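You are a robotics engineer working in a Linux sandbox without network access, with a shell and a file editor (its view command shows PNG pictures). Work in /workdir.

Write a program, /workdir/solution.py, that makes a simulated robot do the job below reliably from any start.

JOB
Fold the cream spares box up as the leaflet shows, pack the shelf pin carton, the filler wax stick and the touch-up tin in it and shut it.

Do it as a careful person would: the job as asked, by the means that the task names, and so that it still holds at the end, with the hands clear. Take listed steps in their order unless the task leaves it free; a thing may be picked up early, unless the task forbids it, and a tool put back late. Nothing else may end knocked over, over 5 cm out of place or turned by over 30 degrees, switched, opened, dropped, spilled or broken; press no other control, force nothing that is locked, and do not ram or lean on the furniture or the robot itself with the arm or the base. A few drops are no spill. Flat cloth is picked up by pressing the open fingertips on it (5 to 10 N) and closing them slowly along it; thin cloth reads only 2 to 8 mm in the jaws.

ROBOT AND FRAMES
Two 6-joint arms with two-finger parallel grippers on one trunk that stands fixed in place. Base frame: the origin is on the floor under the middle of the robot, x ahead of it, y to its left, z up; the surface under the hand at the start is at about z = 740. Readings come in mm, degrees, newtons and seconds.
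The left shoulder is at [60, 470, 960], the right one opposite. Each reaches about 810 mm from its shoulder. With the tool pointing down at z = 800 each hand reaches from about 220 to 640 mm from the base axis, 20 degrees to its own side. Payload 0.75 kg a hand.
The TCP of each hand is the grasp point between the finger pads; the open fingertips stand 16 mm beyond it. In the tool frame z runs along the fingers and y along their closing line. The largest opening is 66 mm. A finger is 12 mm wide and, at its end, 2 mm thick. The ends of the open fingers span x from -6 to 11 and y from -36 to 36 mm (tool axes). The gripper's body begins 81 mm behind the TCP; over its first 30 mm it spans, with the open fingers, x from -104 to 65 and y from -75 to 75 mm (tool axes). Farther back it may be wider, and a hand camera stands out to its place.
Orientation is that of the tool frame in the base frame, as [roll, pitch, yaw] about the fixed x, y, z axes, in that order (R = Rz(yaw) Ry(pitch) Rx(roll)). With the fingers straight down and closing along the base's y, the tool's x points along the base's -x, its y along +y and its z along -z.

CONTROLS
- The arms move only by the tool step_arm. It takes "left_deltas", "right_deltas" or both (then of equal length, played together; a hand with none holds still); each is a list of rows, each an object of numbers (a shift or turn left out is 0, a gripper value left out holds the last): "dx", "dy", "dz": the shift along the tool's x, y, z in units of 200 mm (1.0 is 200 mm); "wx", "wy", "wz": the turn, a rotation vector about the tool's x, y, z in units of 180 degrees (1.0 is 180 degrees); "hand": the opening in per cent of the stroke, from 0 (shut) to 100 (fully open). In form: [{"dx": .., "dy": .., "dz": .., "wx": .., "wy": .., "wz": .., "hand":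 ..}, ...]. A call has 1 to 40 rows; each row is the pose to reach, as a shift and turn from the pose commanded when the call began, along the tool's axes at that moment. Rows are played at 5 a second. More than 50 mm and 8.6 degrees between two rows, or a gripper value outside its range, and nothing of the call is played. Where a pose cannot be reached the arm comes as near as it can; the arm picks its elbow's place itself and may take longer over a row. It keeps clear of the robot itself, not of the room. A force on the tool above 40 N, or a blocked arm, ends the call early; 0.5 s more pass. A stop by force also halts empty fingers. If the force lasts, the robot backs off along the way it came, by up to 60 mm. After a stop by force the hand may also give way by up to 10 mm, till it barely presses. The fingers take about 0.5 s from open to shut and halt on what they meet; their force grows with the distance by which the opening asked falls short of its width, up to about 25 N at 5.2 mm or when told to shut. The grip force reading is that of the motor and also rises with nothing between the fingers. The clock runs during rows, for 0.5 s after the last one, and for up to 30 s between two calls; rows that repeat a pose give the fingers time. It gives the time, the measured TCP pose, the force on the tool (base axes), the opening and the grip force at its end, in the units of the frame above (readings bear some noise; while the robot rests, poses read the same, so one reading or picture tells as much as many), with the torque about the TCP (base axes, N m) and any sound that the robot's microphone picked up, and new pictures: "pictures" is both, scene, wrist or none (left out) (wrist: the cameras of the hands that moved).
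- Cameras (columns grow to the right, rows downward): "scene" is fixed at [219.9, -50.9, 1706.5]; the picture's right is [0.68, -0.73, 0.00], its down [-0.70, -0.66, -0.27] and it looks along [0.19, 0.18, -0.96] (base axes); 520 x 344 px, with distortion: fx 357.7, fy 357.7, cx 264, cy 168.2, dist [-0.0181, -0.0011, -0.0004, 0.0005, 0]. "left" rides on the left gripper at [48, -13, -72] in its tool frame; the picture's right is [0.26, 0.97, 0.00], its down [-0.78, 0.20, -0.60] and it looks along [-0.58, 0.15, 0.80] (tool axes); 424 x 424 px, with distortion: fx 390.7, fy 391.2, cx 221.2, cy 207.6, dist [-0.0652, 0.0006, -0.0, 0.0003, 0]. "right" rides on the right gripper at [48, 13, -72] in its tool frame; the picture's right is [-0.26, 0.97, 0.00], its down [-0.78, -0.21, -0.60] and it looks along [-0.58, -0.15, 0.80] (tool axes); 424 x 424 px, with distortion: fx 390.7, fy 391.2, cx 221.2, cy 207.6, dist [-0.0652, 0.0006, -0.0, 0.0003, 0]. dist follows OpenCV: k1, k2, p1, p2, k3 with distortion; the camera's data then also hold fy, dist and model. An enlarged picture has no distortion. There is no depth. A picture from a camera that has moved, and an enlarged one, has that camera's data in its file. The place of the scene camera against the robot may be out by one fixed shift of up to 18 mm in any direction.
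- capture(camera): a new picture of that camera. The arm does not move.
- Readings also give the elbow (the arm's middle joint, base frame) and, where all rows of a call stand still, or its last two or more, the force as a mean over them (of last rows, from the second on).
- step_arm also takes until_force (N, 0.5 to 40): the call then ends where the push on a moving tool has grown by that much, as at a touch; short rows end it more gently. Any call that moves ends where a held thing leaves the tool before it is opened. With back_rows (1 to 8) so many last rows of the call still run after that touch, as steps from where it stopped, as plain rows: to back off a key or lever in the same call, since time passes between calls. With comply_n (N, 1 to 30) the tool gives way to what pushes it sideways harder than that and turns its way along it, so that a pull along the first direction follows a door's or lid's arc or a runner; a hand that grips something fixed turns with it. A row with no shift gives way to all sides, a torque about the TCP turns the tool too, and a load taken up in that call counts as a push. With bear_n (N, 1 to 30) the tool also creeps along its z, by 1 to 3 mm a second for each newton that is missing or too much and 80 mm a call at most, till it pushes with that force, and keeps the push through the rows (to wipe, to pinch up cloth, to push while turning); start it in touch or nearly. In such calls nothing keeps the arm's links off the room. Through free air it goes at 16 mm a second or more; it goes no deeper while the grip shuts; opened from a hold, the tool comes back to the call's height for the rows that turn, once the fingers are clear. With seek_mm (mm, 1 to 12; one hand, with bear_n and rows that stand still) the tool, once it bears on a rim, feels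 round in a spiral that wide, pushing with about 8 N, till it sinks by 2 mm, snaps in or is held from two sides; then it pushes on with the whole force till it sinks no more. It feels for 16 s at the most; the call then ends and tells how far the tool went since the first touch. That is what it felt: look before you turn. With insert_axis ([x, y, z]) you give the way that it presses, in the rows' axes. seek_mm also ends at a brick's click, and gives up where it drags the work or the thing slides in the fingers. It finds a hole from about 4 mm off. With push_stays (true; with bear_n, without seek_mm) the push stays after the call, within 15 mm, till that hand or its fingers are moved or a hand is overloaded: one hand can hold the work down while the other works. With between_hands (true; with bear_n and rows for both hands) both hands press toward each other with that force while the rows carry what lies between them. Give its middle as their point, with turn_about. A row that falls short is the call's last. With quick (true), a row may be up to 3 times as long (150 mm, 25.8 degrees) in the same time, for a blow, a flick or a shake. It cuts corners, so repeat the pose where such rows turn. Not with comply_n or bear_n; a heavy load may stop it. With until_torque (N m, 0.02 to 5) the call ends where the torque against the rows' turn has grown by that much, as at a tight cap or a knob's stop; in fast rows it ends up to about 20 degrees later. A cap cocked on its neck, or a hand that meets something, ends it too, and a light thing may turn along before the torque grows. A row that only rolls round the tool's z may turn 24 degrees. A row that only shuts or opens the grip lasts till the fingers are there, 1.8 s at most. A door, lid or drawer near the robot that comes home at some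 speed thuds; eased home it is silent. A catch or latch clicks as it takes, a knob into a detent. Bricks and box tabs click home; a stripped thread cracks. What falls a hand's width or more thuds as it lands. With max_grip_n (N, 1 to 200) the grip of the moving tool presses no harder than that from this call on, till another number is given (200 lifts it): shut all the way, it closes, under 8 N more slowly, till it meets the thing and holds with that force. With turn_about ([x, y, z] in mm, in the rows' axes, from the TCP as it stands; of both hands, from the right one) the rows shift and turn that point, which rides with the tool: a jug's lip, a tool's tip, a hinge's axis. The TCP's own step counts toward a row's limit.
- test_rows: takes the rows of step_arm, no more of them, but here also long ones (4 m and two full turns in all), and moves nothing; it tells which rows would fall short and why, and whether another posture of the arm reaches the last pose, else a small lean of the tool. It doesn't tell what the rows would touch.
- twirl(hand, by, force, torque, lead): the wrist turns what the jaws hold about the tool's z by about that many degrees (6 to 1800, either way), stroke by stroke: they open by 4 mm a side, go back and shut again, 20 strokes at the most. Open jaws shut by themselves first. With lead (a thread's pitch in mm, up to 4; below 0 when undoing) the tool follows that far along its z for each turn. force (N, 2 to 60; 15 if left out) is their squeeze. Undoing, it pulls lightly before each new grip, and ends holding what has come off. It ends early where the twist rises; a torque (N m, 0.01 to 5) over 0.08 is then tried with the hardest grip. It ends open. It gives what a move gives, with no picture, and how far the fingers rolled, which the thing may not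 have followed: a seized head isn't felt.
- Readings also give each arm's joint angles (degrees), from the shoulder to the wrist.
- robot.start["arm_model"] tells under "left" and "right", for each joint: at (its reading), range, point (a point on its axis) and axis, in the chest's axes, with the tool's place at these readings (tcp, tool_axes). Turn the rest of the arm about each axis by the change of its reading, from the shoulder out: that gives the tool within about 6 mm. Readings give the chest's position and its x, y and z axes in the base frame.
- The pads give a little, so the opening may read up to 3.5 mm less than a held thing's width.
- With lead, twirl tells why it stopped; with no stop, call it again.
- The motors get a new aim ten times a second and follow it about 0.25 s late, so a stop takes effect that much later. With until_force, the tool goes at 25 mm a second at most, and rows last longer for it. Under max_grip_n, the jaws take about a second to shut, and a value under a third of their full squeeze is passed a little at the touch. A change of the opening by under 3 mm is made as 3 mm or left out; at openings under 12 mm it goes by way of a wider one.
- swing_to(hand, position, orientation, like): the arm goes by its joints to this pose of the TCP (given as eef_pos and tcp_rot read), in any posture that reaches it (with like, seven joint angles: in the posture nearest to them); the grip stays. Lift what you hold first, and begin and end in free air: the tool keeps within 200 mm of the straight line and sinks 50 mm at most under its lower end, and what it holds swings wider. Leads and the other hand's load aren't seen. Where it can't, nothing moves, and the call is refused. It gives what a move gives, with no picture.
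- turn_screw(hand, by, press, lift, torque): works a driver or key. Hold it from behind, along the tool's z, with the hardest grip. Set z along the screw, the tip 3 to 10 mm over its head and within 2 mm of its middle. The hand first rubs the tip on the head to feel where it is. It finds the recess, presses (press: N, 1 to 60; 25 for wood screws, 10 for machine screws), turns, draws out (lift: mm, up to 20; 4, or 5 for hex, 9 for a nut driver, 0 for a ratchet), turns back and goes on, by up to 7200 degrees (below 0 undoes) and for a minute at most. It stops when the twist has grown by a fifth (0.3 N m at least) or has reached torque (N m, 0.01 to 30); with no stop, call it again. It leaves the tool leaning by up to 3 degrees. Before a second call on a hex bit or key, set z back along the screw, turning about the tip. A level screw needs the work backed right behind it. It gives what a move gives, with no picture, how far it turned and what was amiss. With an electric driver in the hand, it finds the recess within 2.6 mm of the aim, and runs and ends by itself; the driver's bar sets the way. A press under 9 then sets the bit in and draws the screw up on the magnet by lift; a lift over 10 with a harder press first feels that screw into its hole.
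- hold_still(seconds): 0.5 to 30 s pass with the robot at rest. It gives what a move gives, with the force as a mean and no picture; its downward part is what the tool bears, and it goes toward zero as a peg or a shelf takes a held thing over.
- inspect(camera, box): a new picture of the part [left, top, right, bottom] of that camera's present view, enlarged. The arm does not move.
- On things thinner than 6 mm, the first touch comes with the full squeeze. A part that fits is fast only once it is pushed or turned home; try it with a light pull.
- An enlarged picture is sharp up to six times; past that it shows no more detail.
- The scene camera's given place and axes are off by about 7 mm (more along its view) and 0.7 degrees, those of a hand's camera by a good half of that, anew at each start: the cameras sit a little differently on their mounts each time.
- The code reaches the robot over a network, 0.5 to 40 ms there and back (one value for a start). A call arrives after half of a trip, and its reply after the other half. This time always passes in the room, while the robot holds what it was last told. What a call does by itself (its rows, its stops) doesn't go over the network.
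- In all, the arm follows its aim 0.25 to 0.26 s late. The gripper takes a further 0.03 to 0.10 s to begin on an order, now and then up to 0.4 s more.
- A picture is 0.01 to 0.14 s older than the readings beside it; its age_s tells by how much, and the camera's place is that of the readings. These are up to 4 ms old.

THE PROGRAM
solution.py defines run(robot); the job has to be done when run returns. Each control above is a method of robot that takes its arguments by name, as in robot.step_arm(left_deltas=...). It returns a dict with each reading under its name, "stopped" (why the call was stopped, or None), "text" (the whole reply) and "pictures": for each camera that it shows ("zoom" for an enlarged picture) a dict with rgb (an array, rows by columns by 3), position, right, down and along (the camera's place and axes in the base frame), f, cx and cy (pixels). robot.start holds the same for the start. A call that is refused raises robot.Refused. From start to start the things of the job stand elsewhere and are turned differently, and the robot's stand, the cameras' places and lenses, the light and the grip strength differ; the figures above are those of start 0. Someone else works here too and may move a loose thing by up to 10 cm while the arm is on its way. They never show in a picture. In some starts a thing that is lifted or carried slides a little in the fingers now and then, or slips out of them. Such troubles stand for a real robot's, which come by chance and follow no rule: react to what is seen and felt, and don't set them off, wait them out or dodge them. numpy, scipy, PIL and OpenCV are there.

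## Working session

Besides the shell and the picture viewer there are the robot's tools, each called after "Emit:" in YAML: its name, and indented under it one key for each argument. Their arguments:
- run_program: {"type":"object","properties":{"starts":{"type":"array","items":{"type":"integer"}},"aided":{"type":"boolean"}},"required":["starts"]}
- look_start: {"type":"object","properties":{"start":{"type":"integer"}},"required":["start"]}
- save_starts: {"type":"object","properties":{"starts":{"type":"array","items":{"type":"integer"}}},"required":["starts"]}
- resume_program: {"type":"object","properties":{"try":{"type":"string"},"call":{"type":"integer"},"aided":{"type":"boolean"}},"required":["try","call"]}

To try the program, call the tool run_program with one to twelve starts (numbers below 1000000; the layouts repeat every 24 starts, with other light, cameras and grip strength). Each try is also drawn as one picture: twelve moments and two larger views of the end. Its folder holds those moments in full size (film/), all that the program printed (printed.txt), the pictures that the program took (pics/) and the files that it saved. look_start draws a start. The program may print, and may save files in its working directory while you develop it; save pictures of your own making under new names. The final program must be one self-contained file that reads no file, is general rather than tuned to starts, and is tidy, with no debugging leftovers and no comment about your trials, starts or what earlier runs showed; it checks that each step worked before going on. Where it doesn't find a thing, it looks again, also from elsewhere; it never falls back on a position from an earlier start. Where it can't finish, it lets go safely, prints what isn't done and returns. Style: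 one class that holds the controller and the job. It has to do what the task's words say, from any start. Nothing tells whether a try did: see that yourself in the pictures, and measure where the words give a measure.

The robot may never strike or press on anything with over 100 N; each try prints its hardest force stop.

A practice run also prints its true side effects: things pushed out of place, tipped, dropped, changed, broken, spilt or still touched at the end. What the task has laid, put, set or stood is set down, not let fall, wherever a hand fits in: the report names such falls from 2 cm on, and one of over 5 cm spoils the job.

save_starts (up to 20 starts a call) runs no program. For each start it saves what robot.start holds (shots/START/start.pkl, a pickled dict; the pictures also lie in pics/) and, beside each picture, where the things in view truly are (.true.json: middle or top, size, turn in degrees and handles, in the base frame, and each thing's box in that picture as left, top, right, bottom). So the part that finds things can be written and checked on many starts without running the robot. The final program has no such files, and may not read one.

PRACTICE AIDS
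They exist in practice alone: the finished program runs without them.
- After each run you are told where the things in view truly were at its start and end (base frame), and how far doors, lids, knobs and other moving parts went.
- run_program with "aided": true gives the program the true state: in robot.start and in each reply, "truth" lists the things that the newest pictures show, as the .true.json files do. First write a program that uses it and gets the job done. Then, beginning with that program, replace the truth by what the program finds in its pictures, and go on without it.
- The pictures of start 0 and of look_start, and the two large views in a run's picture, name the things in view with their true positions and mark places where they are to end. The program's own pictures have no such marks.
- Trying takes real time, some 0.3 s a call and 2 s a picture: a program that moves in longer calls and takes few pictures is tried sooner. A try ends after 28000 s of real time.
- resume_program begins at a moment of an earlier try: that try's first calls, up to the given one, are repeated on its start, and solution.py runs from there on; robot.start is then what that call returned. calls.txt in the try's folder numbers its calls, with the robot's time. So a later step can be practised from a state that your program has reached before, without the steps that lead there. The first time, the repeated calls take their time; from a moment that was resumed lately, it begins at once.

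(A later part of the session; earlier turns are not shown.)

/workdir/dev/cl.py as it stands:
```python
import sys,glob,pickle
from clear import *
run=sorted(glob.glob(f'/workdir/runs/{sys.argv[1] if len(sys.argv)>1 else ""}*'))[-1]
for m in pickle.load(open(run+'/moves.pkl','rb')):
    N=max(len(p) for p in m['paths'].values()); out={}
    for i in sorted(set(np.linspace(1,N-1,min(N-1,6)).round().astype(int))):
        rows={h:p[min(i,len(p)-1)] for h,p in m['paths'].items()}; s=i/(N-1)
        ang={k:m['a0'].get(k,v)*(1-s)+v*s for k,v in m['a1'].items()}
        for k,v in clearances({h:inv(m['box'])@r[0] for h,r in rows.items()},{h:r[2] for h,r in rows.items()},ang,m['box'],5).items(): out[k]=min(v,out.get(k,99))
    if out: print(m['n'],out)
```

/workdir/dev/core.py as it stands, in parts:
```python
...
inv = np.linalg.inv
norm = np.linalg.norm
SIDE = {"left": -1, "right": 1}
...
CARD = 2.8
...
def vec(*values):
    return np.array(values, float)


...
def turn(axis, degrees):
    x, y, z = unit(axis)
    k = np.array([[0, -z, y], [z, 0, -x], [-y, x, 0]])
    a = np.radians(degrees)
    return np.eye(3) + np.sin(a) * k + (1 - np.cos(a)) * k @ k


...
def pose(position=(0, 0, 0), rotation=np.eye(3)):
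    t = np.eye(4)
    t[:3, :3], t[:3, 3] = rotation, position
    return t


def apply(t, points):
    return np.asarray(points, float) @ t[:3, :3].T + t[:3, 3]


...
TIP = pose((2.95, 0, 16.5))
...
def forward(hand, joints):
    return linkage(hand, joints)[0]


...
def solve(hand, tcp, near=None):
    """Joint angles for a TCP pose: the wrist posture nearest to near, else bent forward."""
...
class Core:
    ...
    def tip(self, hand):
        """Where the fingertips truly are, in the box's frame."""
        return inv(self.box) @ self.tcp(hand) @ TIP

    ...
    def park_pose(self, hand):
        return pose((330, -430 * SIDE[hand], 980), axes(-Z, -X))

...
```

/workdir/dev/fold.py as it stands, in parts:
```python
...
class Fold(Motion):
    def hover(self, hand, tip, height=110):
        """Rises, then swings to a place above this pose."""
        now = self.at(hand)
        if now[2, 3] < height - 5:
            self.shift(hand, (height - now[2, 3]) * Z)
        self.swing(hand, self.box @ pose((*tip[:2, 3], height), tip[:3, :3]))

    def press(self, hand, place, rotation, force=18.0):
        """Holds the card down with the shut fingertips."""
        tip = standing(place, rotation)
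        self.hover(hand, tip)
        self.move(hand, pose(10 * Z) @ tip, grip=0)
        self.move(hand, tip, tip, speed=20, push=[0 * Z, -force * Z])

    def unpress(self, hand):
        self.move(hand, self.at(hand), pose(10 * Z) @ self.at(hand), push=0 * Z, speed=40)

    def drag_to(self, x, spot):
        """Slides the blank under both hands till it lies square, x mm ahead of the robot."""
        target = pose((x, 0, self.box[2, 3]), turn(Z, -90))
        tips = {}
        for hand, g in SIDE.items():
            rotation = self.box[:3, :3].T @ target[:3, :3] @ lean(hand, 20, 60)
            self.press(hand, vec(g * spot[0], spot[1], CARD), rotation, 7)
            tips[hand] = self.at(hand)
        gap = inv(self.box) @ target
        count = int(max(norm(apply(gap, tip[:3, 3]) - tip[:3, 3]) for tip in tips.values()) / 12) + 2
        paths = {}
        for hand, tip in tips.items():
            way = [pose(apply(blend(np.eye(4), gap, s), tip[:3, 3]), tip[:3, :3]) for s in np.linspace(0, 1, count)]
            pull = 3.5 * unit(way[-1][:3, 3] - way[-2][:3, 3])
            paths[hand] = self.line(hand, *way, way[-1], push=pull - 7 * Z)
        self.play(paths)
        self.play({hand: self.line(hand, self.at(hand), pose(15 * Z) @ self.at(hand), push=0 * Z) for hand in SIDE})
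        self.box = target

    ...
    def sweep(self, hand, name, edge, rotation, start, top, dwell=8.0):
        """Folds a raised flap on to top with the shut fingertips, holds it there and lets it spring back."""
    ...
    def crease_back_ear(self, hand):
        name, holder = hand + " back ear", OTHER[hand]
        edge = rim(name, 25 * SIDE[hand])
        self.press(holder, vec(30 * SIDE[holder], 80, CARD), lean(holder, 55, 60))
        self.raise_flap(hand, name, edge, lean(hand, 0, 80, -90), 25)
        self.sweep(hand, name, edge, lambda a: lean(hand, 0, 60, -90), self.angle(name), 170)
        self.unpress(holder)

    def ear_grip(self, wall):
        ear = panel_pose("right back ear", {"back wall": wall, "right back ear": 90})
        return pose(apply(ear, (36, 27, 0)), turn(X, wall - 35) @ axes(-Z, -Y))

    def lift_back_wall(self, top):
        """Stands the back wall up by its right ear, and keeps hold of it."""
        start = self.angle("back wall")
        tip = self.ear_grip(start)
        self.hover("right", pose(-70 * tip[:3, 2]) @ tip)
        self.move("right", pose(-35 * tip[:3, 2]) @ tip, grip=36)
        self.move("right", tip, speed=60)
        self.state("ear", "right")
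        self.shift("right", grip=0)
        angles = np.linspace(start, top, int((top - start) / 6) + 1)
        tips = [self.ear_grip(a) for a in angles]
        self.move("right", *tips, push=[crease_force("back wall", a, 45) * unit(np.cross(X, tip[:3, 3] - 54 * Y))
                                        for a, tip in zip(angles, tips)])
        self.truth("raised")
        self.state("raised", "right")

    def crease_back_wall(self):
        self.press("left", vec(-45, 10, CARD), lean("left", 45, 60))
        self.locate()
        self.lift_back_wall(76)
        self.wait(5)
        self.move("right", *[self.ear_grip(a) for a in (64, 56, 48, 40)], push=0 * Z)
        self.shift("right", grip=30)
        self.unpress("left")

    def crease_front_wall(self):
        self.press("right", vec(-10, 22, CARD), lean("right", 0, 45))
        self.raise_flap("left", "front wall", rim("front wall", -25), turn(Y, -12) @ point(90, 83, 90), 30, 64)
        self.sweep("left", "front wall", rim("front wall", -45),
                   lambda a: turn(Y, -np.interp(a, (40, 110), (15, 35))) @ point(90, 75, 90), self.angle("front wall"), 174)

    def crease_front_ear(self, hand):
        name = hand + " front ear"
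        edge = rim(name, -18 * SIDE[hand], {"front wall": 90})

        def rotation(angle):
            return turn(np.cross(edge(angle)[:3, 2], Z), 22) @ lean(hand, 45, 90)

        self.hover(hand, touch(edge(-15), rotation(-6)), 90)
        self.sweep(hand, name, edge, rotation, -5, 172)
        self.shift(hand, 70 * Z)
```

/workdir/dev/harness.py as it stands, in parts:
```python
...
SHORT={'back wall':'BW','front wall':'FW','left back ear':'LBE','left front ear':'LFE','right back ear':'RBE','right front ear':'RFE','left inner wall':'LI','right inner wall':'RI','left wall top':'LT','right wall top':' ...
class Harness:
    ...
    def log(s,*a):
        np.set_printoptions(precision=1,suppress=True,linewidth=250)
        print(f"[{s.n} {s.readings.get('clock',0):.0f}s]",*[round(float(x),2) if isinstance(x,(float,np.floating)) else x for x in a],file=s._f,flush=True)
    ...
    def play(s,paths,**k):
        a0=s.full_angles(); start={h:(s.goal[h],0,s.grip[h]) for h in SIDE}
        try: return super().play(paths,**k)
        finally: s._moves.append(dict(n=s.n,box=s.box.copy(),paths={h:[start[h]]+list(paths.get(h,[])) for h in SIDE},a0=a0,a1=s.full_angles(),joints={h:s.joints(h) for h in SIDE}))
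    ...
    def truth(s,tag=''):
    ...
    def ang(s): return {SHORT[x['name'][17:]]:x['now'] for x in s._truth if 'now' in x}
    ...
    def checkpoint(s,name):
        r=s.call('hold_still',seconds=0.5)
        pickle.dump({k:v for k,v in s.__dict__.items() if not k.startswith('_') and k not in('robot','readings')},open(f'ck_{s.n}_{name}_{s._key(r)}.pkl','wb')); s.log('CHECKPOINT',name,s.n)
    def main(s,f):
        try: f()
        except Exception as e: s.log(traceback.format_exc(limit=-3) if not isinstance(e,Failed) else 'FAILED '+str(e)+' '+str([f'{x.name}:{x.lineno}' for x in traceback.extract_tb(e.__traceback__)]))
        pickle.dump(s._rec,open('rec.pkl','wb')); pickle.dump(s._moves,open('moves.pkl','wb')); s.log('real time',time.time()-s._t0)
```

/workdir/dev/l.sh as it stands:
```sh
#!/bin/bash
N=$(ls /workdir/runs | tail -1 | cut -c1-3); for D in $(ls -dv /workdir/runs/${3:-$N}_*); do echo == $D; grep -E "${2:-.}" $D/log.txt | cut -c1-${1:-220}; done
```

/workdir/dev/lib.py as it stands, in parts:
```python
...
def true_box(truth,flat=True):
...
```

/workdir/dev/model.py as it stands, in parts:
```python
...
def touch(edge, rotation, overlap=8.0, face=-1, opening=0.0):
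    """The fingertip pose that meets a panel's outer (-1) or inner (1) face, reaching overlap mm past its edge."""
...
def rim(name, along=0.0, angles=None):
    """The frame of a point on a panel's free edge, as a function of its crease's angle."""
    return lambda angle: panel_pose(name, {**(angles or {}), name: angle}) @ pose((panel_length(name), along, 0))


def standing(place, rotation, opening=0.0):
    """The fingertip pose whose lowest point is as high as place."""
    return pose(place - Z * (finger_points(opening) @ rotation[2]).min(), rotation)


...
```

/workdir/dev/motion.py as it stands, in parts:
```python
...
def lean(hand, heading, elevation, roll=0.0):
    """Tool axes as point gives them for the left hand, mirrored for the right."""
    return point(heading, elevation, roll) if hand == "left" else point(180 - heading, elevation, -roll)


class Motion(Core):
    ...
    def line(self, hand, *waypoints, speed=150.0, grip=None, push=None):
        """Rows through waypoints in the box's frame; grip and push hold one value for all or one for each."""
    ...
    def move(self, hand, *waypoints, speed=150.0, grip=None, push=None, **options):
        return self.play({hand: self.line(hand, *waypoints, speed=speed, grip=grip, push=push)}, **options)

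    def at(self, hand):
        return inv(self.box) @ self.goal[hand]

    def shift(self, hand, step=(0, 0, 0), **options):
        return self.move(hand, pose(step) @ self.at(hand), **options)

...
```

Emit:
resume_program:
  try: "023_start18"
  call: 77
  aided: true

```text
start 18: the program ran to its end; ended at 137 s after 7 calls; force stops 0; side effects: sp box is still touched; picture: runs/026_start18/film.png
truly, at the start (base frame, mm): cream spares box middle [371.0, -6.0, 741.0], turned -90.0 degrees; shelf pin carton middle [312.0, 276.0, 749.0], turned -107.0 degrees; cream spares box inside top [375.0, -6.0, 743.0], turned -90.0 degrees; filler wax stick middle [486.0, 245.0, 748.0], turned 90.0 degrees; touch-up tin middle [296.0, -285.0, 750.0], turned 113.0 degrees; cream spares box left front ear middle [288.0, 108.0, 741.0], turned to -0.0 degrees (shut 90.0, open 0.0); cream spares box left wall top middle [371.0, 152.0, 741.0], turned to 0.0 degrees (shut 90.0, open 0.0); cream spares box left outer wall middle [371.0, 118.0, 741.0], turned to -0.0 degrees (shut 90.0, open 0.0); cream spares box left inner wall middle [371.0, 185.0, 741.0], turned to 0.0 degrees (shut 90.0, open 0.0); cream spares box left back ear middle [454.0, 107.0, 741.0], turned to 0.0 degrees (shut 90.0, open 0.0); cream spares box front wall middle [286.0, -6.0, 741.0], turned to 0.0 degrees (shut 90.0, open 0.0); cream spares box right front ear middle [287.0, -119.0, 741.0], turned to -0.0 degrees (shut 90.0, open 0.0); cream spares box right outer wall middle [370.0, -130.0, 741.0], turned to -0.0 degrees (shut 90.0, open 0.0); cream spares box back wall middle [455.0, -6.0, 741.0], turned to -0.0 degrees (shut 90.0, open 0.0); cream spares box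 right wall top middle [370.0, -164.0, 741.0], turned to 0.0 degrees (shut 90.0, open 0.0); cream spares box left lid wing middle [539.0, 98.0, 741.0], turned to 0.0 degrees (shut 90.0, open 0.0)
truly, at the end (base frame, mm): cream spares box middle [309.0, 1.0, 741.0], turned -90.0 degrees; shelf pin carton middle [312.0, 276.0, 749.0], turned -107.0 degrees; cream spares box inside top [313.0, 1.0, 743.0], turned -90.0 degrees; filler wax stick middle [486.0, 245.0, 748.0], turned 90.0 degrees; touch-up tin middle [296.0, -285.0, 750.0], turned 113.0 degrees; cream spares box right back ear middle [393.0, -83.0, 765.0], turned to 102.8 degrees (shut 90.0, open 0.0); cream spares box left outer wall middle [308.0, 125.0, 742.0], turned to 0.0 degrees (shut 90.0, open 0.0); cream spares box left back ear middle [392.0, 94.0, 765.0], turned to 83.0 degrees (shut 90.0, open 0.0); cream spares box back wall middle [394.0, 1.0, 741.0], turned to -0.0 degrees (shut 90.0, open 0.0); cream spares box right lid wing middle [477.0, -103.0, 742.0], turned to 0.0 degrees (shut 90.0, open 0.0); cream spares box front wall middle [225.0, 0.0, 742.0], turned to 0.0 degrees (shut 90.0, open 0.0); cream spares box left front ear middle [225.0, 114.0, 742.0], turned to 0.0 degrees (shut 90.0, open 0.0); cream spares box right outer wall middle [310.0, -123.0, 741.0], turned to -0.0 degrees (shut 90.0, open 0.0); cream spares box lid middle [476.0, 2.0, 742.0], turned to 0.0 degrees (shut 90.0, open 0.0); cream spares box left inner wall middle [308.0, 192.0, 742.0], turned to -0.0 degrees (shut 90.0, open 0.0); cream spares box right wall top middle [310.0, -157.0, 742.0], turned to 0.0 degrees (shut 90.0, open 0.0)
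truly, parts that move: cream spares box left front ear turns from 90 (shut) to 0 (open) degrees: -0 at the start, -0 to -0 on the way, 0 at the end; cream spares box left wall top turns from 90 (shut) to 0 (open) degrees: 0 at the start, 0 to 0 on the way, 0 at the end; cream spares box left outer wall turns from 90 (shut) to 0 (open) degrees: -0 at the start, -0 to -0 on the way, 0 at the end; cream spares box left inner wall turns from 90 (shut) to 0 (open) degrees: 0 at the start, 0 to 0 on the way, -0 at the end; cream spares box left back ear turns from 90 (shut) to 0 (open) degrees: 0 at the start, 0 to 172 on the way, 83 at the end; cream spares box front wall turns from 90 (shut) to 0 (open) degrees: 0 at the start, 0 to 0 on the way, 0 at the end; cream spares box right front ear turns from 90 (shut) to 0 (open) degrees: -0 at the start, -0 to -0 on the way, 0 at the end; cream spares box right outer wall turns from 90 (shut) to 0 (open) degrees: -0 at the start, -0 to -0 on the way, -0 at the end
```

```bash
cd /workdir && dev/l.sh; cd dev && python3 cl.py
```

```text
== /workdir/runs/026_start18
[77 125s] resumed /workdir/runs/023_start18/ck_77_ear2_125.1_389.pkl 125.1_389
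[81 132s] TRUTH locate LBE=83 RBE=103 | box err [1.3 0.7] 0.32 tilt 0 z 741.0
[84 137s]   text: ['right hand out of reach, approached as far as the arm can: row 2 (row 2: joint 2 at its end (1 is at the shoulder); short by 11.0 mm and 0.0 degrees)']
[84 137s] FAILED stopped ['main:58', 'go:8', 'crease_back_wall:135', 'lift_back_wall:121', 'move:57', 'play:35', 'play:40']
[84 137s] real time 12.19
84 {'r.reach': -23}
```

```bash
cd /workdir && python3 - <<'E'
s=open('/workdir/dev/fold.py').read()
s=s.replace("wall - 35","wall - 30").replace('self.hover("right", pose(-70 * tip[:3, 2]) @ tip)','self.hover("right", tip, 90)').replace('pose(-35 * tip[:3, 2]) @ tip, grip=36','pose(30 * Z) @ tip, grip=36').replace("lift_back_wall(76)","lift_back_wall(72)")
open('/workdir/dev/fold.py','w').write(s)
E
```

```text
(no output)
```

Emit:
resume_program:
  try: "023_start18"
  call: 77
  aided: true

```text
start 18: the program ran to its end; ended at 182 s after 33 calls; force stops 0; side effects: sp box is still touched; picture: runs/027_start18/film.png
truly, at the start (base frame, mm): cream spares box middle [371.0, -6.0, 741.0], turned -90.0 degrees; shelf pin carton middle [312.0, 276.0, 749.0], turned -107.0 degrees; cream spares box inside top [375.0, -6.0, 743.0], turned -90.0 degrees; filler wax stick middle [486.0, 245.0, 748.0], turned 90.0 degrees; touch-up tin middle [296.0, -285.0, 750.0], turned 113.0 degrees; cream spares box left front ear middle [288.0, 108.0, 741.0], turned to -0.0 degrees (shut 90.0, open 0.0); cream spares box left wall top middle [371.0, 152.0, 741.0], turned to 0.0 degrees (shut 90.0, open 0.0); cream spares box left outer wall middle [371.0, 118.0, 741.0], turned to -0.0 degrees (shut 90.0, open 0.0); cream spares box left inner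 wall middle [371.0, 185.0, 741.0], turned to 0.0 degrees (shut 90.0, open 0.0); cream spares box left back ear middle [454.0, 107.0, 741.0], turned to 0.0 degrees (shut 90.0, open 0.0); cream spares box front wall middle [286.0, -6.0, 741.0], turned to 0.0 degrees (shut 90.0, open 0.0); cream spares box right front ear middle [287.0, -119.0, 741.0], turned to -0.0 degrees (shut 90.0, open 0.0); cream spares box right outer wall middle [370.0, -130.0, 741.0], turned to -0.0 degrees (shut 90.0, open 0.0); cream spares box back wall middle [455.0, -6.0, 741.0], turned to -0.0 degrees (shut 90.0, open 0.0); cream spares box right wall top middle [370.0, -164.0, 741.0], turned to 0.0 degrees (shut 90.0, open 0.0); cream spares box left lid wing middle [539.0, 98.0, 741.0], turned to 0.0 degrees (shut 90.0, open 0.0)
truly, at the end (base frame, mm): cream spares box middle [357.0, 2.0, 741.0], turned -81.0 degrees; shelf pin carton middle [312.0, 276.0, 749.0], turned -107.0 degrees; cream spares box inside top [361.0, 3.0, 743.0], turned -81.0 degrees; filler wax stick middle [486.0, 245.0, 748.0], turned 90.0 degrees; touch-up tin middle [296.0, -285.0, 750.0], turned 113.0 degrees; cream spares box front wall middle [274.0, -11.0, 742.0], turned to 0.0 degrees (shut 90.0, open 0.0); cream spares box back wall middle [436.0, 15.0, 758.0], turned to 32.3 degrees (shut 90.0, open 0.0); cream spares box left front ear middle [257.0, 101.0, 742.0], turned to 0.1 degrees (shut 90.0, open 0.0); cream spares box left back ear middle [407.0, 105.0, 777.0], turned to 83.1 degrees (shut 90.0, open 0.0); cream spares box right outer wall middle [377.0, -120.0, 742.0], turned to 0.0 degrees (shut 90.0, open 0.0); cream spares box left outer wall middle [337.0, 125.0, 742.0], turned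 to 0.0 degrees (shut 90.0, open 0.0); cream spares box lid middle [505.0, 27.0, 802.0], turned to -0.4 degrees (shut 90.0, open 0.0); cream spares box right front ear middle [293.0, -123.0, 742.0], turned to 0.0 degrees (shut 90.0, open 0.0); cream spares box right wall top middle [382.0, -153.0, 742.0], turned to 0.2 degrees (shut 90.0, open 0.0); cream spares box left wall top middle [332.0, 158.0, 742.0], turned to 0.3 degrees (shut 90.0, open 0.0); cream spares box right lid wing middle [522.0, -76.0, 802.0], turned to 0.0 degrees (shut 90.0, open 0.0)
truly, parts that move: cream spares box left front ear turns from 90 (shut) to 0 (open) degrees: -0 at the start, -0 to 0.1 on the way, 0.1 at the end; cream spares box left wall top turns from 90 (shut) to 0 (open) degrees: 0 at the start, 0 to 0.3 on the way, 0.3 at the end; cream spares box left outer wall turns from 90 (shut) to 0 (open) degrees: -0 at the start, -0 to 0.1 on the way, 0 at the end; cream spares box left inner wall turns from 90 (shut) to 0 (open) degrees: 0 at the start, 0 to 0 on the way, -0 at the end; cream spares box left back ear turns from 90 (shut) to 0 (open) degrees: 0 at the start, 0 to 83.1 on the way, 83.1 at the end; cream spares box front wall turns from 90 (shut) to 0 (open) degrees: 0 at the start, 0 to 0 on the way, 0 at the end; cream spares box right front ear turns from 90 (shut) to 0 (open) degrees: -0 at the start, -0 to -0 on the way, 0 at the end; cream spares box right outer wall turns from 90 (shut) to 0 (open) degrees: -0 at the start, -0 to -0 on the way, 0 at the end
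```

```bash
cd /workdir && dev/l.sh; cd dev && python3 cl.py
```

```text
== /workdir/runs/027_start18
[77 125s] resumed /workdir/runs/023_start18/ck_77_ear2_125.1_389.pkl 125.1_389
[81 132s] TRUTH locate LBE=83 RBE=103 | box err [0.9 0.9] -0.04 tilt 0 z 741.0
[85 137s] ear r tip [92.4 83.1 36.4] err [ 2.5  2.1 -1. ] rot [ 0.1 -0.1 -0. ] F [-0.6  0.9  2.9] w 35.9
[87 142s] TRUTH raised BW=72 LBE=83 RBE=90 | box err [ 1.  -1.2] -0.96 tilt 0 z 741.0
[87 142s] raised r tip [92.1 28.1 38.2] err [ 2.2  0.  -0. ] rot [-0.4  0.  -0.9] F [1.9 1.1 7.3] w 2.0
[91 153s] TRUTH locate BW=35 LBE=83 RBE=90 | box err [ 1.4 -1.2] -0.82 tilt 0 z 741.0
[92 154s] CHECKPOINT back 92
[102 171s] TRUTH locate LBE=83 RBE=90 | box err [  4.1 -30.4] 8.42 tilt 0 z 742.0
[103 172s] CHECKPOINT drag 103
[109 181s] TRUTH locate BW=32 LBE=83 RBE=90 | box err [-1.2  1.2] -0.07 tilt 0 z 741.0
[110 182s]   text: ["left hand out of reach, approached as far as the arm can: row 3 (row 3: the arm would meet the robot's body; short by 9.0 mm and 0.0 degrees)"]
[110 182s] FAILED stopped ['main:58', 'go:10', 'crease_front_wall:143', 'raise_flap:100', 'pry:55', 'move:57', 'play:35', 'play:40']
[110 182s] real time 68.16
106 {'r.cam-right back ear': 0}
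107 {'r.cam-right back ear': -1}
108 {'r.cam-right back ear': 0}
110 {'r.cam-right back ear': 0}
```

```bash
cd /workdir && cp solution.py dev/exp_main.py && cat > solution.py <<'E'
import sys,os; sys.path.insert(0,'/workdir/dev')
from harness import *
from fold import *
class J(Harness,Fold):
    def locate(s): s.truth('locate'); s.box=s.true_box.copy()
    def go(s):
        d=-1
        for u,el,roll in((60,60,0),(125,60,0),(125,80,0),(125,60,-90),(125,45,-90)):
            for hand,g in SIDE.items():
                s.hover(hand,standing(vec(g*u,20,CARD),lean(hand,0,el,roll)),60)
            for f in (3,3,7,7,12,12):
                s.locate()
                T={h:standing(vec(g*u,20,CARD),lean(h,0,el,roll)) for h,g in SIDE.items()}
                s.play({h:s.line(h,pose(8*Z)@T[h],grip=0) for h in SIDE})
                s.play({h:s.line(h,T[h],T[h],speed=20,push=[0*Z,-f*Z]) for h in SIDE})
                s.play({h:s.line(h,pose(d*50*Y)@T[h],speed=60,push=-f*Z+0.4*f*d*Y) for h in SIDE})
                e=[(s.tip(h)-s.at(h))[:3,3] for h in SIDE]; F=[s.box[:3,:3].T@s.readings[h+'_force'] for h in SIDE]
                s.truth(); D=inv(s.box)@s.true_box
                s.log('RESULT',u,el,roll,f,d,'slip',np.array([(s.tip(h)[:3,3]-apply(D,T[h][:3,3]))[1]*d for h in SIDE]),'err',*e,'F',*F)
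                s.play({h:s.line(h,s.at(h),pose(12*Z)@s.at(h),push=0*Z) for h in SIDE}); d=-d
def run(robot):
    j=J(robot); j.main(j.go)
E
```

```text
(no output)
```

Emit:
resume_program:
  try: "017_start18"
  call: 31
  aided: true

```text
start 18: the program ran to its end; ended at 227 s after 138 calls; force stops 0; side effects: none; picture: runs/028_start18/film.png
truly, at the start (base frame, mm): cream spares box middle [371.0, -6.0, 741.0], turned -90.0 degrees; shelf pin carton middle [312.0, 276.0, 749.0], turned -107.0 degrees; cream spares box inside top [375.0, -6.0, 743.0], turned -90.0 degrees; filler wax stick middle [486.0, 245.0, 748.0], turned 90.0 degrees; touch-up tin middle [296.0, -285.0, 750.0], turned 113.0 degrees; cream spares box left front ear middle [288.0, 108.0, 741.0], turned to -0.0 degrees (shut 90.0, open 0.0); cream spares box left wall top middle [371.0, 152.0, 741.0], turned to 0.0 degrees (shut 90.0, open 0.0); cream spares box left outer wall middle [371.0, 118.0, 741.0], turned to -0.0 degrees (shut 90.0, open 0.0); cream spares box left inner wall middle [371.0, 185.0, 741.0], turned to 0.0 degrees (shut 90.0, open 0.0); cream spares box left back ear middle [454.0, 107.0, 741.0], turned to 0.0 degrees (shut 90.0, open 0.0); cream spares box front wall middle [286.0, -6.0, 741.0], turned to 0.0 degrees (shut 90.0, open 0.0); cream spares box right front ear middle [287.0, -119.0, 741.0], turned to -0.0 degrees (shut 90.0, open 0.0); cream spares box right outer wall middle [370.0, -130.0, 741.0], turned to -0.0 degrees (shut 90.0, open 0.0); cream spares box back wall middle [455.0, -6.0, 741.0], turned to -0.0 degrees (shut 90.0, open 0.0); cream spares box right wall top middle [370.0, -164.0, 741.0], turned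 to 0.0 degrees (shut 90.0, open 0.0); cream spares box left lid wing middle [539.0, 98.0, 741.0], turned to 0.0 degrees (shut 90.0, open 0.0)
truly, at the end (base frame, mm): cream spares box middle [466.0, -10.0, 742.0], turned -99.0 degrees; shelf pin carton middle [312.0, 276.0, 749.0], turned -107.0 degrees; cream spares box inside top [470.0, -10.0, 743.0], turned -99.0 degrees; filler wax stick middle [441.0, 257.0, 748.0], turned 114.0 degrees; touch-up tin middle [296.0, -285.0, 750.0], turned 113.0 degrees; cream spares box left outer wall middle [487.0, 113.0, 741.0], turned to -0.0 degrees (shut 90.0, open 0.0); cream spares box right outer wall middle [446.0, -132.0, 742.0], turned to -0.0 degrees (shut 90.0, open 0.0); cream spares box left wall top middle [492.0, 146.0, 742.0], turned to 0.5 degrees (shut 90.0, open 0.0); cream spares box right wall top middle [441.0, -165.0, 742.0], turned to 0.4 degrees (shut 90.0, open 0.0); cream spares box right back ear middle [530.0, -135.0, 742.0], turned to 0.1 degrees (shut 90.0, open 0.0); cream spares box left inner wall middle [498.0, 179.0, 742.0], turned to 0.2 degrees (shut 90.0, open 0.0); cream spares box left back ear middle [567.0, 89.0, 742.0], turned to 0.1 degrees (shut 90.0, open 0.0); cream spares box right inner wall middle [435.0, -198.0, 742.0], turned to 0.1 degrees (shut 90.0, open 0.0); cream spares box left front ear middle [403.0, 116.0, 742.0], turned to 0.1 degrees (shut 90.0, open 0.0); cream spares box right front ear middle [366.0, -108.0, 742.0], turned to 0.2 degrees (shut 90.0, open 0.0); cream spares box right lid wing middle [615.0, -140.0, 742.0], turned to 0.0 degrees (shut 90.0, open 0.0)
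truly, parts that move: cream spares box left front ear turns from 90 (shut) to 0 (open) degrees: -0 at the start, -0 to 0.1 on the way, 0.1 at the end; cream spares box left wall top turns from 90 (shut) to 0 (open) degrees: 0 at the start, 0 to 0.5 on the way, 0.5 at the end; cream spares box left outer wall turns from 90 (shut) to 0 (open) degrees: -0 at the start, -0 to 0.2 on the way, -0 at the end; cream spares box left inner wall turns from 90 (shut) to 0 (open) degrees: 0 at the start, 0 to 0.2 on the way, 0.2 at the end; cream spares box left back ear turns from 90 (shut) to 0 (open) degrees: 0 at the start, 0 to 0.1 on the way, 0.1 at the end; cream spares box front wall turns from 90 (shut) to 0 (open) degrees: 0 at the start, 0 to 0.1 on the way, 0.1 at the end; cream spares box right front ear turns from 90 (shut) to 0 (open) degrees: -0 at the start, -0 to 0.2 on the way, 0.2 at the end; cream spares box right outer wall turns from 90 (shut) to 0 (open) degrees: -0 at the start, -0 to 0.2 on the way, -0 at the end
```

```bash
cd /workdir && dev/l.sh 200 'RESULT|FAIL|text|STOP|REF|Err' | sed 's/.*RESULT//'
```

```text
== /workdir/runs/028_start18
 60 60 0 3 -1 slip [15.2 17.6] err [-0.9  4.1  0.7] [1.7 1.5 0.7] F [3.  6.  0.5] [-3.5  5.2 -1. ]
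 60 60 0 3 1 slip [9.4 8.4] err [ 2.4 -2.   1.3] [-3.9 -3.3  1.1] F [-5.7 -7.4  6.5] [ 6.  -9.2 11.4]
 60 60 0 7 -1 slip [9.3 9.6] err [-3.8  4.2  1.1] [3.2 3.6 0.9] F [0.9 6.  3.4] [-0.3  5.8  4. ]
 60 60 0 7 1 slip [4.2 3.3] err [ 1.2 -2.2  1.2] [-3.  -2.4  0.6] F [-2.5 -7.2  8.9] [ 4.9 -8.3 12.3]
 60 60 0 12 -1 slip [7.2 7. ] err [-5.4  5.7  1.1] [5.2 5.5 0.6] F [1.3 8.2 9.3] [0.8 8.  8.9]
 60 60 0 12 1 slip [4.9 3.4] err [ 1.1 -1.   1. ] [-1.6 -1.8  0.7] F [ -6.9 -11.5  19.1] [  5.7 -10.6  16.7]
 125 60 0 3 -1 slip [16.9 16.6] err [-1.5  2.3  1. ] [1.5 4.  1.3] F [ 2.6  6.1 -0.7] [-1.3  5.4 -0.3]
 125 60 0 3 1 slip [6.4 6.6] err [ 0.7 -2.6  1.1] [-2.5 -3.2  1.3] F [-3.4 -8.1  7.2] [ 4.2 -8.5  8.8]
 125 60 0 7 -1 slip [9.8 8.2] err [-3.8  3.8  1.2] [3.  4.  0.9] F [1.5 7.3 3.5] [0.2 6.5 2.8]
 125 60 0 7 1 slip [4.8 4.7] err [ 2.  -2.   0.8] [-2.  -3.1  1.1] F [ -3.9 -10.3  13.9] [ 4.7 -9.1 12.4]
 125 60 0 12 -1 slip [5.6 7.5] err [-3.9  3.1  1.2] [3.9 2.6 0.8] F [0.5 7.8 8.2] [-1.2  7.6  7.1]
 125 60 0 12 1 slip [2.9 3.7] err [ 1.7 -0.5  0.8] [-0.5 -3.1  0.8] F [ -5.8 -12.8  18.9] [  4.8 -10.8  17.4]
 125 80 0 3 -1 slip [22.6 19.8] err [-0.8  0.6  0.3] [1.2 1.2 0.4] F [ 4.1  6.2 -2.3] [-3.5  6.1 -1.4]
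 125 80 0 3 1 slip [11.  10.6] err [ 1.9 -3.4  0.6] [-1.6 -3.1  0.8] F [-4.6 -9.3  6.1] [ 4.  -7.8  7.5]
 125 80 0 7 -1 slip [12.5 11. ] err [-2.4  0.8  0.4] [2.7 1.7 0.5] F [2.  7.7 2.6] [-1.4  6.9  3.7]
 125 80 0 7 1 slip [4.2 4.2] err [ 2.  -3.3  0.4] [-2.7 -3.9  0.5] F [ -5.5 -10.9  10.5] [ 4.8 -9.8 13.5]
 125 80 0 12 -1 slip [7.9 7.3] err [-2.4  1.2  0.4] [2.4 0.7 0.3] F [0.9 8.6 8.3] [-0.8  6.3  7.1]
 125 80 0 12 1 slip [2.  1.6] err [ 1.4 -3.2  0.3] [-1.5 -3.6  0.4] F [ -5.3 -13.8  17.9] [  4.7 -11.4  17.9]
 125 60 -90 3 -1 slip [15.1 15.5] err [-0.6  1.1  0.3] [1.3 1.9 0.1] F [ 2.3  7.2 -1.7] [-2.2  4.9 -1.7]
 125 60 -90 3 1 slip [6. 7.] err [ 1.9 -2.6  0.2] [-1.2 -1.3  0.6] F [-3.6 -9.6  8.1] [ 3.4 -6.8  6.2]
 125 60 -90 7 -1 slip [9.6 8.3] err [-4.   1.3  0.3] [3.2 1.6 0.4] F [1.6 7.8 2.4] [-1.   6.   1.9]
 125 60 -90 7 1 slip [3.2 3.8] err [ 1.  -1.9  0.5] [-1.4 -2.4  0.2] F [ -4.2 -11.6  12.1] [ 4.  -9.8 11.3]
 125 60 -90 12 -1 slip [6.7 4.8] err [-3.8  1.8  0.5] [4.3 2.2 0.1] F [0.6 8.1 8.4] [-0.6  7.9  7.3]
 125 60 -90 12 1 slip [2.4 3.6] err [ 0.3 -0.8 -0.1] [-0.6 -1.9 -0.1] F [ -4.4 -10.9  18.4] [  3.9 -11.9  19.3]
 125 45 -90 3 -1 slip [38.8 19. ] err [-0.4  2.2  2. ] [1.9 0.7 0.3] F [1.5 6.3 0.4] [-1.3  4.8 -2.1]
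 125 45 -90 3 1 slip [10.7  9.4] err [ 1.5 -1.9  0.8] [-3.4 -4.4  0.4] F [ -1.6 -11.1   7.1] [ 2.7 -7.   7.6]
 125 45 -90 7 -1 slip [6.1 7.3] err [-4.7  3.7  0.4] [ 3.1  4.  -0.1] F [-0.6  6.6  1.6] [0.2 6.5 2.5]
 125 45 -90 7 1 slip [4.6 4.3] err [-1.9  0.2  0.3] [-3.3 -3.3  0.2] F [ -4.4 -12.4  12.9] [ 3.4 -9.2 11.7]
 125 45 -90 12 -1 slip [5.2 5.5] err [-5.8  3.4  0.5] [ 4.7  3.9 -0.4] F [-1.6  9.8  7.5] [0.5 6.7 6.9]
 125 45 -90 12 1 slip [4.1 3. ] err [-2.3  2.   0.4] [-2.  -4.3 -0.4] F [ -3.3 -12.1  18.4] [  2.3 -10.2  16.9]
```

```bash
cd /workdir
python3 - <<'E'
s=open('/workdir/dev/fold.py').read()
s=s.replace("rotation, 7)","rotation, 12)").replace("pull = 3.5 *","pull = 5 *").replace("pull - 7 * Z","pull - 12 * Z")
s=s.replace('''        self.shift("right", grip=30)
        self.unpress("left")
''','''        self.unpress("left")
        target = pose((x, 0, self.box[2, 3]), turn(Z, -90))
        self.play({hand: self.line(hand, inv(self.box) @ target @ self.at(hand), speed=80) for hand in SIDE})
        self.box = target
        self.shift("right", grip=30)
''').replace("def crease_back_wall(self)","def crease_back_wall(self, x)")
s=s.replace('vec(-10, 22, CARD), lean("right", 0, 45)','vec(-10, 22, CARD), lean("right", 15, 48)')
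open('/workdir/dev/fold.py','w').write(s)
s=open('/workdir/dev/exp_main.py').read()
s=s.replace("crease_back_wall()","crease_back_wall(395)").replace("        s.drag_to(395,(150,0)); s.locate(); s.checkpoint('drag')\n","")
open('/workdir/solution.py','w').write(s)
E
```

```text
(no output)
```

Emit:
resume_program:
  try: "023_start18"
  call: 77
  aided: true

```text
start 18: the program ran to its end; ended at 164 s after 21 calls; force stops 1, the hardest at 40 N; side effects: sp box is still touched; picture: runs/029_start18/film.png
truly, at the start (base frame, mm): cream spares box middle [371.0, -6.0, 741.0], turned -90.0 degrees; shelf pin carton middle [312.0, 276.0, 749.0], turned -107.0 degrees; cream spares box inside top [375.0, -6.0, 743.0], turned -90.0 degrees; filler wax stick middle [486.0, 245.0, 748.0], turned 90.0 degrees; touch-up tin middle [296.0, -285.0, 750.0], turned 113.0 degrees; cream spares box left front ear middle [288.0, 108.0, 741.0], turned to -0.0 degrees (shut 90.0, open 0.0); cream spares box left wall top middle [371.0, 152.0, 741.0], turned to 0.0 degrees (shut 90.0, open 0.0); cream spares box left outer wall middle [371.0, 118.0, 741.0], turned to -0.0 degrees (shut 90.0, open 0.0); cream spares box left inner wall middle [371.0, 185.0, 741.0], turned to 0.0 degrees (shut 90.0, open 0.0); cream spares box left back ear middle [454.0, 107.0, 741.0], turned to 0.0 degrees (shut 90.0, open 0.0); cream spares box front wall middle [286.0, -6.0, 741.0], turned to 0.0 degrees (shut 90.0, open 0.0); cream spares box right front ear middle [287.0, -119.0, 741.0], turned to -0.0 degrees (shut 90.0, open 0.0); cream spares box right outer wall middle [370.0, -130.0, 741.0], turned to -0.0 degrees (shut 90.0, open 0.0); cream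 spares box back wall middle [455.0, -6.0, 741.0], turned to -0.0 degrees (shut 90.0, open 0.0); cream spares box right wall top middle [370.0, -164.0, 741.0], turned to 0.0 degrees (shut 90.0, open 0.0); cream spares box left lid wing middle [539.0, 98.0, 741.0], turned to 0.0 degrees (shut 90.0, open 0.0)
truly, at the end (base frame, mm): cream spares box middle [374.0, 18.0, 741.0], turned -89.0 degrees; cream spares box inside top [378.0, 18.0, 743.0], turned -89.0 degrees; filler wax stick middle [486.0, 245.0, 748.0], turned 90.0 degrees; cream spares box back wall middle [454.0, 20.0, 758.0], turned to 32.9 degrees (shut 90.0, open 0.0); cream spares box left back ear middle [437.0, 112.0, 777.0], turned to 83.2 degrees (shut 90.0, open 0.0); cream spares box left outer wall middle [371.0, 142.0, 742.0], turned to 0.0 degrees (shut 90.0, open 0.0); cream spares box left wall top middle [370.0, 176.0, 742.0], turned to 0.0 degrees (shut 90.0, open 0.0); cream spares box left front ear middle [288.0, 129.0, 742.0], turned to 0.1 degrees (shut 90.0, open 0.0); cream spares box front wall middle [290.0, 16.0, 742.0], turned to 0.0 degrees (shut 90.0, open 0.0); cream spares box lid middle [523.0, 22.0, 803.0], turned to -0.4 degrees (shut 90.0, open 0.0); cream spares box right outer wall middle [377.0, -106.0, 742.0], turned to 0.1 degrees (shut 90.0, open 0.0); cream spares box left inner wall middle [369.0, 209.0, 742.0], turned to -0.0 degrees (shut 90.0, open 0.0); cream spares box left lid wing middle [521.0, 126.0, 803.0], turned to 0.0 degrees (shut 90.0, open 0.0); cream spares box right lid wing middle [526.0, -83.0, 803.0], turned to 0.0 degrees (shut 90.0, open 0.0); cream spares box right front ear middle [294.0, -98.0, 742.0], turned to 0.0 degrees (shut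 90.0, open 0.0); cream spares box right inner wall middle [379.0, -173.0, 742.0], turned to -0.0 degrees (shut 90.0, open 0.0)
truly, parts that move: cream spares box left front ear turns from 90 (shut) to 0 (open) degrees: -0 at the start, -0 to 0.1 on the way, 0.1 at the end; cream spares box left wall top turns from 90 (shut) to 0 (open) degrees: 0 at the start, 0 to 0 on the way, 0 at the end; cream spares box left outer wall turns from 90 (shut) to 0 (open) degrees: -0 at the start, -0 to 0.1 on the way, 0 at the end; cream spares box left inner wall turns from 90 (shut) to 0 (open) degrees: 0 at the start, 0 to 0 on the way, -0 at the end; cream spares box left back ear turns from 90 (shut) to 0 (open) degrees: 0 at the start, 0 to 83.2 on the way, 83.2 at the end; cream spares box front wall turns from 90 (shut) to 0 (open) degrees: 0 at the start, 0 to 0 on the way, 0 at the end; cream spares box right front ear turns from 90 (shut) to 0 (open) degrees: -0 at the start, -0 to -0 on the way, 0 at the end; cream spares box right outer wall turns from 90 (shut) to 0 (open) degrees: -0 at the start, -0 to 0.1 on the way, 0.1 at the end
```

```bash
cd /workdir && dev/l.sh; cd dev && python3 cl.py
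```

```text
== /workdir/runs/029_start18
[77 125s] resumed /workdir/runs/023_start18/ck_77_ear2_125.1_389.pkl 125.1_389
[81 132s] TRUTH locate LBE=83 RBE=103 | box err [1.3 0.9] 0.09 tilt 0 z 741.0
[85 137s] ear r tip [92.4 82.8 36.5] err [ 2.5  1.8 -0.9] rot [-0.   0.2 -0.1] F [-0.8  1.6  1. ] w 35.9
[87 141s] TRUTH raised BW=72 LBE=83 RBE=90 | box err [ 0.2 -1.2] -0.95 tilt 0 z 741.0
[87 141s] raised r tip [91.5 28.4 38.4] err [1.6 0.3 0.2] rot [-0.2  0.2 -0.6] F [0.9 2.5 6.5] w 2.0
[92 154s] TRUTH locate BW=35 LBE=83 RBE=90 | box err [ 1.5 -4.4] 0.35 tilt 0 z 742.0
[93 155s] CHECKPOINT back 93
[98 164s] STOPPED stopped in row 3 (left hand): the force on the tool passed its limit at 40 N (the readings are from after the stop) (hand on the other arm); the commanded pose is now the measured one
[98 164s]   text: ['stops so far: 1, the hardest at 40 N', 'stopped in row 3 (left hand): the force on the tool passed its limit at 40 N (the readings are from after the stop) (hand on the other arm); the commanded pose 
[98 164s] FAILED stopped ['main:58', 'go:9', 'crease_front_wall:146', 'raise_flap:97', 'hover:12', 'shift:63', 'move:57', 'play:35', 'play:40']
[98 164s] real time 65.63
91 {'l.finger-left back ear': 0}
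96 {'l.d405-r.d405': 3}
97 {'l.d405-r.d405': 1}
98 {'l.d405-r.d405': 2}
```

```bash
cd /workdir && python3 - <<'E'
s=open('/workdir/dev/fold.py').read()
old=s[s.index("    def hover("):s.index("    def press(")]
new='''    def travel(self, hand, tip):
        """The fingertips go straight to a pose in the base frame while the wrist turns as its joints allow."""
        start = self.goal[hand]
        a, b = solve(hand, start @ inv(TIP)), solve(hand, tip @ inv(TIP))
        count = int(max(norm(b[3:] - a[3:]) / 20, 1)) + 2
        way = [pose(start[:3, 3] + s * (tip - start)[:3, 3], forward(hand, a + s * (b - a))[:3, :3])
               for s in np.linspace(0, 1, count)[1:]]
        self.move(hand, *[inv(self.box) @ t for t in way], speed=220)

    def hover(self, hand, tip, height=110):
        """Rises, then goes to a place above this pose."""
        now = self.at(hand)
        if now[2, 3] < height - 5:
            self.shift(hand, (height - now[2, 3]) * Z)
        self.travel(hand, self.box @ pose((*tip[:2, 3], height), tip[:3, :3]))

    def withdraw(self, hand, height=100):
        now = self.at(hand)
        self.move(hand, now, pose(max(height - now[2, 3], 0) * Z) @ now, push=0 * Z)
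        self.travel(hand, self.park_pose(hand))

'''
s=s.replace(old,new)
s=s.replace('''        self.unpress("left")
        target''','''        self.withdraw("left")
        target''').replace('''self.play({hand: self.line(hand, inv(self.box) @ target @ self.at(hand), speed=80) for hand in SIDE})''','''self.move("right", inv(self.box) @ target @ self.at("right"), speed=80)''')
s=s.replace('''        self.unpress(holder)
''','''        self.withdraw(hand)
        self.withdraw(holder)
''')
old=s[s.index("    def crease_front_ear("):]
new='''    def crease_front_ear(self, hand):
        name = hand + " front ear"
        edge = rim(name, -20 * SIDE[hand], {"front wall": 90})

        def rotation(angle):
            return turn(np.cross(edge(angle)[:3, 2], Z), 22) @ lean(hand, 45, 90)

        self.hover(hand, touch(edge(-15), rotation(-6)), 90)
        self.sweep(hand, name, edge, rotation, -5, 172)
        self.withdraw(hand)
'''
s=s.replace(old,new)
open('/workdir/dev/fold.py','w').write(s)
E
cat > solution.py <<'E'
import sys,os; sys.path.insert(0,'/workdir/dev')
from harness import *
from fold import *
class J(Harness,Fold):
    def locate(s): s.truth('locate'); s.box=s.true_box.copy()
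    def angle(s,name): return s.ang().get(SHORT[name])
    def go(s):
        s.withdraw('left')
        s.crease_front_wall(); s.withdraw('left'); s.checkpoint('front')
        s.withdraw('right'); s.press('right',vec(125,0,CARD),lean('right',10,55)); s.locate()
        s.crease_front_ear('left'); s.withdraw('right');s.press('left',vec(-125,0,CARD),lean('left',10,55)); s.locate()
        s.crease_front_ear('right'); s.withdraw('left'); s.locate(); s.checkpoint('ears')
def run(robot):
    j=J(robot); j.main(j.go)
E
```

```text
(no output)
```

Emit:
resume_program:
  try: "029_start18"
  call: 93
  aided: true

```text
start 18: the program ran to its end; ended at 202 s after 25 calls; force stops 0; side effects: sp box is still touched; picture: runs/030_start18/film.png
truly, at the start (base frame, mm): cream spares box middle [371.0, -6.0, 741.0], turned -90.0 degrees; shelf pin carton middle [312.0, 276.0, 749.0], turned -107.0 degrees; cream spares box inside top [375.0, -6.0, 743.0], turned -90.0 degrees; filler wax stick middle [486.0, 245.0, 748.0], turned 90.0 degrees; touch-up tin middle [296.0, -285.0, 750.0], turned 113.0 degrees; cream spares box left front ear middle [288.0, 108.0, 741.0], turned to -0.0 degrees (shut 90.0, open 0.0); cream spares box left wall top middle [371.0, 152.0, 741.0], turned to 0.0 degrees (shut 90.0, open 0.0); cream spares box left outer wall middle [371.0, 118.0, 741.0], turned to -0.0 degrees (shut 90.0, open 0.0); cream spares box left inner wall middle [371.0, 185.0, 741.0], turned to 0.0 degrees (shut 90.0, open 0.0); cream spares box left back ear middle [454.0, 107.0, 741.0], turned to 0.0 degrees (shut 90.0, open 0.0); cream spares box front wall middle [286.0, -6.0, 741.0], turned to 0.0 degrees (shut 90.0, open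 0.0); cream spares box right front ear middle [287.0, -119.0, 741.0], turned to -0.0 degrees (shut 90.0, open 0.0); cream spares box right outer wall middle [370.0, -130.0, 741.0], turned to -0.0 degrees (shut 90.0, open 0.0); cream spares box back wall middle [455.0, -6.0, 741.0], turned to -0.0 degrees (shut 90.0, open 0.0); cream spares box right wall top middle [370.0, -164.0, 741.0], turned to 0.0 degrees (shut 90.0, open 0.0); cream spares box left lid wing middle [539.0, 98.0, 741.0], turned to 0.0 degrees (shut 90.0, open 0.0)
truly, at the end (base frame, mm): cream spares box middle [385.0, 6.0, 741.0], turned -90.0 degrees; shelf pin carton middle [312.0, 276.0, 749.0], turned -107.0 degrees; cream spares box inside top [389.0, 6.0, 743.0], turned -90.0 degrees; filler wax stick middle [486.0, 245.0, 748.0], turned 90.0 degrees; cream spares box back wall middle [464.0, 6.0, 759.0], turned to 34.3 degrees (shut 90.0, open 0.0); cream spares box front wall middle [301.0, 7.0, 741.0], turned to -0.0 degrees (shut 90.0, open 0.0); cream spares box left back ear middle [450.0, 99.0, 777.0], turned to 83.2 degrees (shut 90.0, open 0.0); cream spares box left outer wall middle [386.0, 130.0, 742.0], turned to 0.1 degrees (shut 90.0, open 0.0); cream spares box right outer wall middle [385.0, -118.0, 742.0], turned to 0.1 degrees (shut 90.0, open 0.0); cream spares box lid middle [533.0, 5.0, 805.0], turned to -0.2 degrees (shut 90.0, open 0.0); cream spares box right front ear middle [302.0, -107.0, 742.0], turned to 0.0 degrees (shut 90.0, open 0.0); cream spares box left wall top middle [386.0, 164.0, 742.0], turned to 0.0 degrees (shut 90.0, open 0.0); cream spares box right wall top middle [384.0, -152.0, 742.0], turned to 0.0 degrees (shut 90.0, open 0.0); cream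 spares box left lid wing middle [534.0, 110.0, 805.0], turned to 0.0 degrees (shut 90.0, open 0.0); cream spares box right lid wing middle [533.0, -99.0, 805.0], turned to 0.0 degrees (shut 90.0, open 0.0); cream spares box left inner wall middle [386.0, 197.0, 742.0], turned to -0.0 degrees (shut 90.0, open 0.0)
truly, parts that move: cream spares box left front ear turns from 90 (shut) to 0 (open) degrees: -0 at the start, -0 to 0.1 on the way, 0.1 at the end; cream spares box left wall top turns from 90 (shut) to 0 (open) degrees: 0 at the start, 0 to 0 on the way, 0 at the end; cream spares box left outer wall turns from 90 (shut) to 0 (open) degrees: -0 at the start, -0 to 0.1 on the way, 0.1 at the end; cream spares box left inner wall turns from 90 (shut) to 0 (open) degrees: 0 at the start, 0 to 0 on the way, -0 at the end; cream spares box left back ear turns from 90 (shut) to 0 (open) degrees: 0 at the start, 0 to 83.2 on the way, 83.2 at the end; cream spares box front wall turns from 90 (shut) to 0 (open) degrees: 0 at the start, 0 to 0 on the way, -0 at the end; cream spares box right front ear turns from 90 (shut) to 0 (open) degrees: -0 at the start, -0 to -0 on the way, 0 at the end; cream spares box right outer wall turns from 90 (shut) to 0 (open) degrees: -0 at the start, -0 to 0.1 on the way, 0.1 at the end
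```

```bash
cd /workdir && dev/l.sh; cd dev && python3 cl.py
```

```text
== /workdir/runs/030_start18
[93 155s] resumed /workdir/runs/029_start18/ck_93_back_155.4_397.pkl 155.4_397
[100 172s] TRUTH locate BW=35 LBE=83 RBE=90 | box err [-1.   0.8] -0.23 tilt 0 z 741.0
[104 177s] pry -0.08 [0.8 1.3 0.1]
[105 180s] pry over 14.17 [-11.7  10.4 -10.7]
[105 180s] TRUTH  BW=35 LBE=83 RBE=90 | box err [ 0. -0.] -0.0 tilt 0 z 741.0
[106 182s] TRUTH locate BW=35 LBE=83 RBE=90 | box err [ 0. -0.] -0.0 tilt 0 z 741.0
[110 187s] pry -0.02 [2.3 1.7 0. ]
[111 190s] pry over 14.59 [-11.7   9.4 -11.6]
[111 190s] TRUTH  BW=34 LBE=83 RBE=90 | box err [-0.6  1.2] -0.83 tilt 0 z 741.0
[112 192s] TRUTH locate BW=34 LBE=83 RBE=90 | box err [-0.6  1.2] -0.83 tilt 0 z 741.0
[116 197s] pry -0.08 [0.8 1.7 0. ]
[117 200s] pry over 14.51 [-12.7  10.4 -11.1]
[117 200s] TRUTH  BW=34 LBE=83 RBE=90 | box err [-0.4  1.2] -0.36 tilt 0 z 741.0
[118 202s] FAILED the front wall would not lift ['main:58', 'go:9', 'crease_front_wall:161', 'raise_flap:116']
[118 202s] real time 73.95
101 {'r.cam-right back ear': 5}
102 {'r.cam-right back ear': 5}
103 {'r.cam-right back ear': 5}
104 {'r.cam-right back ear': 5}
105 {'r.cam-right back ear': 5}
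106 {'r.cam-right back ear': 5}
107 {'r.cam-right back ear': 5}
108 {'r.cam-right back ear': 5}
109 {'r.cam-right back ear': 5}
110 {'r.cam-right back ear': 5}
111 {'r.cam-right back ear': 5}
```

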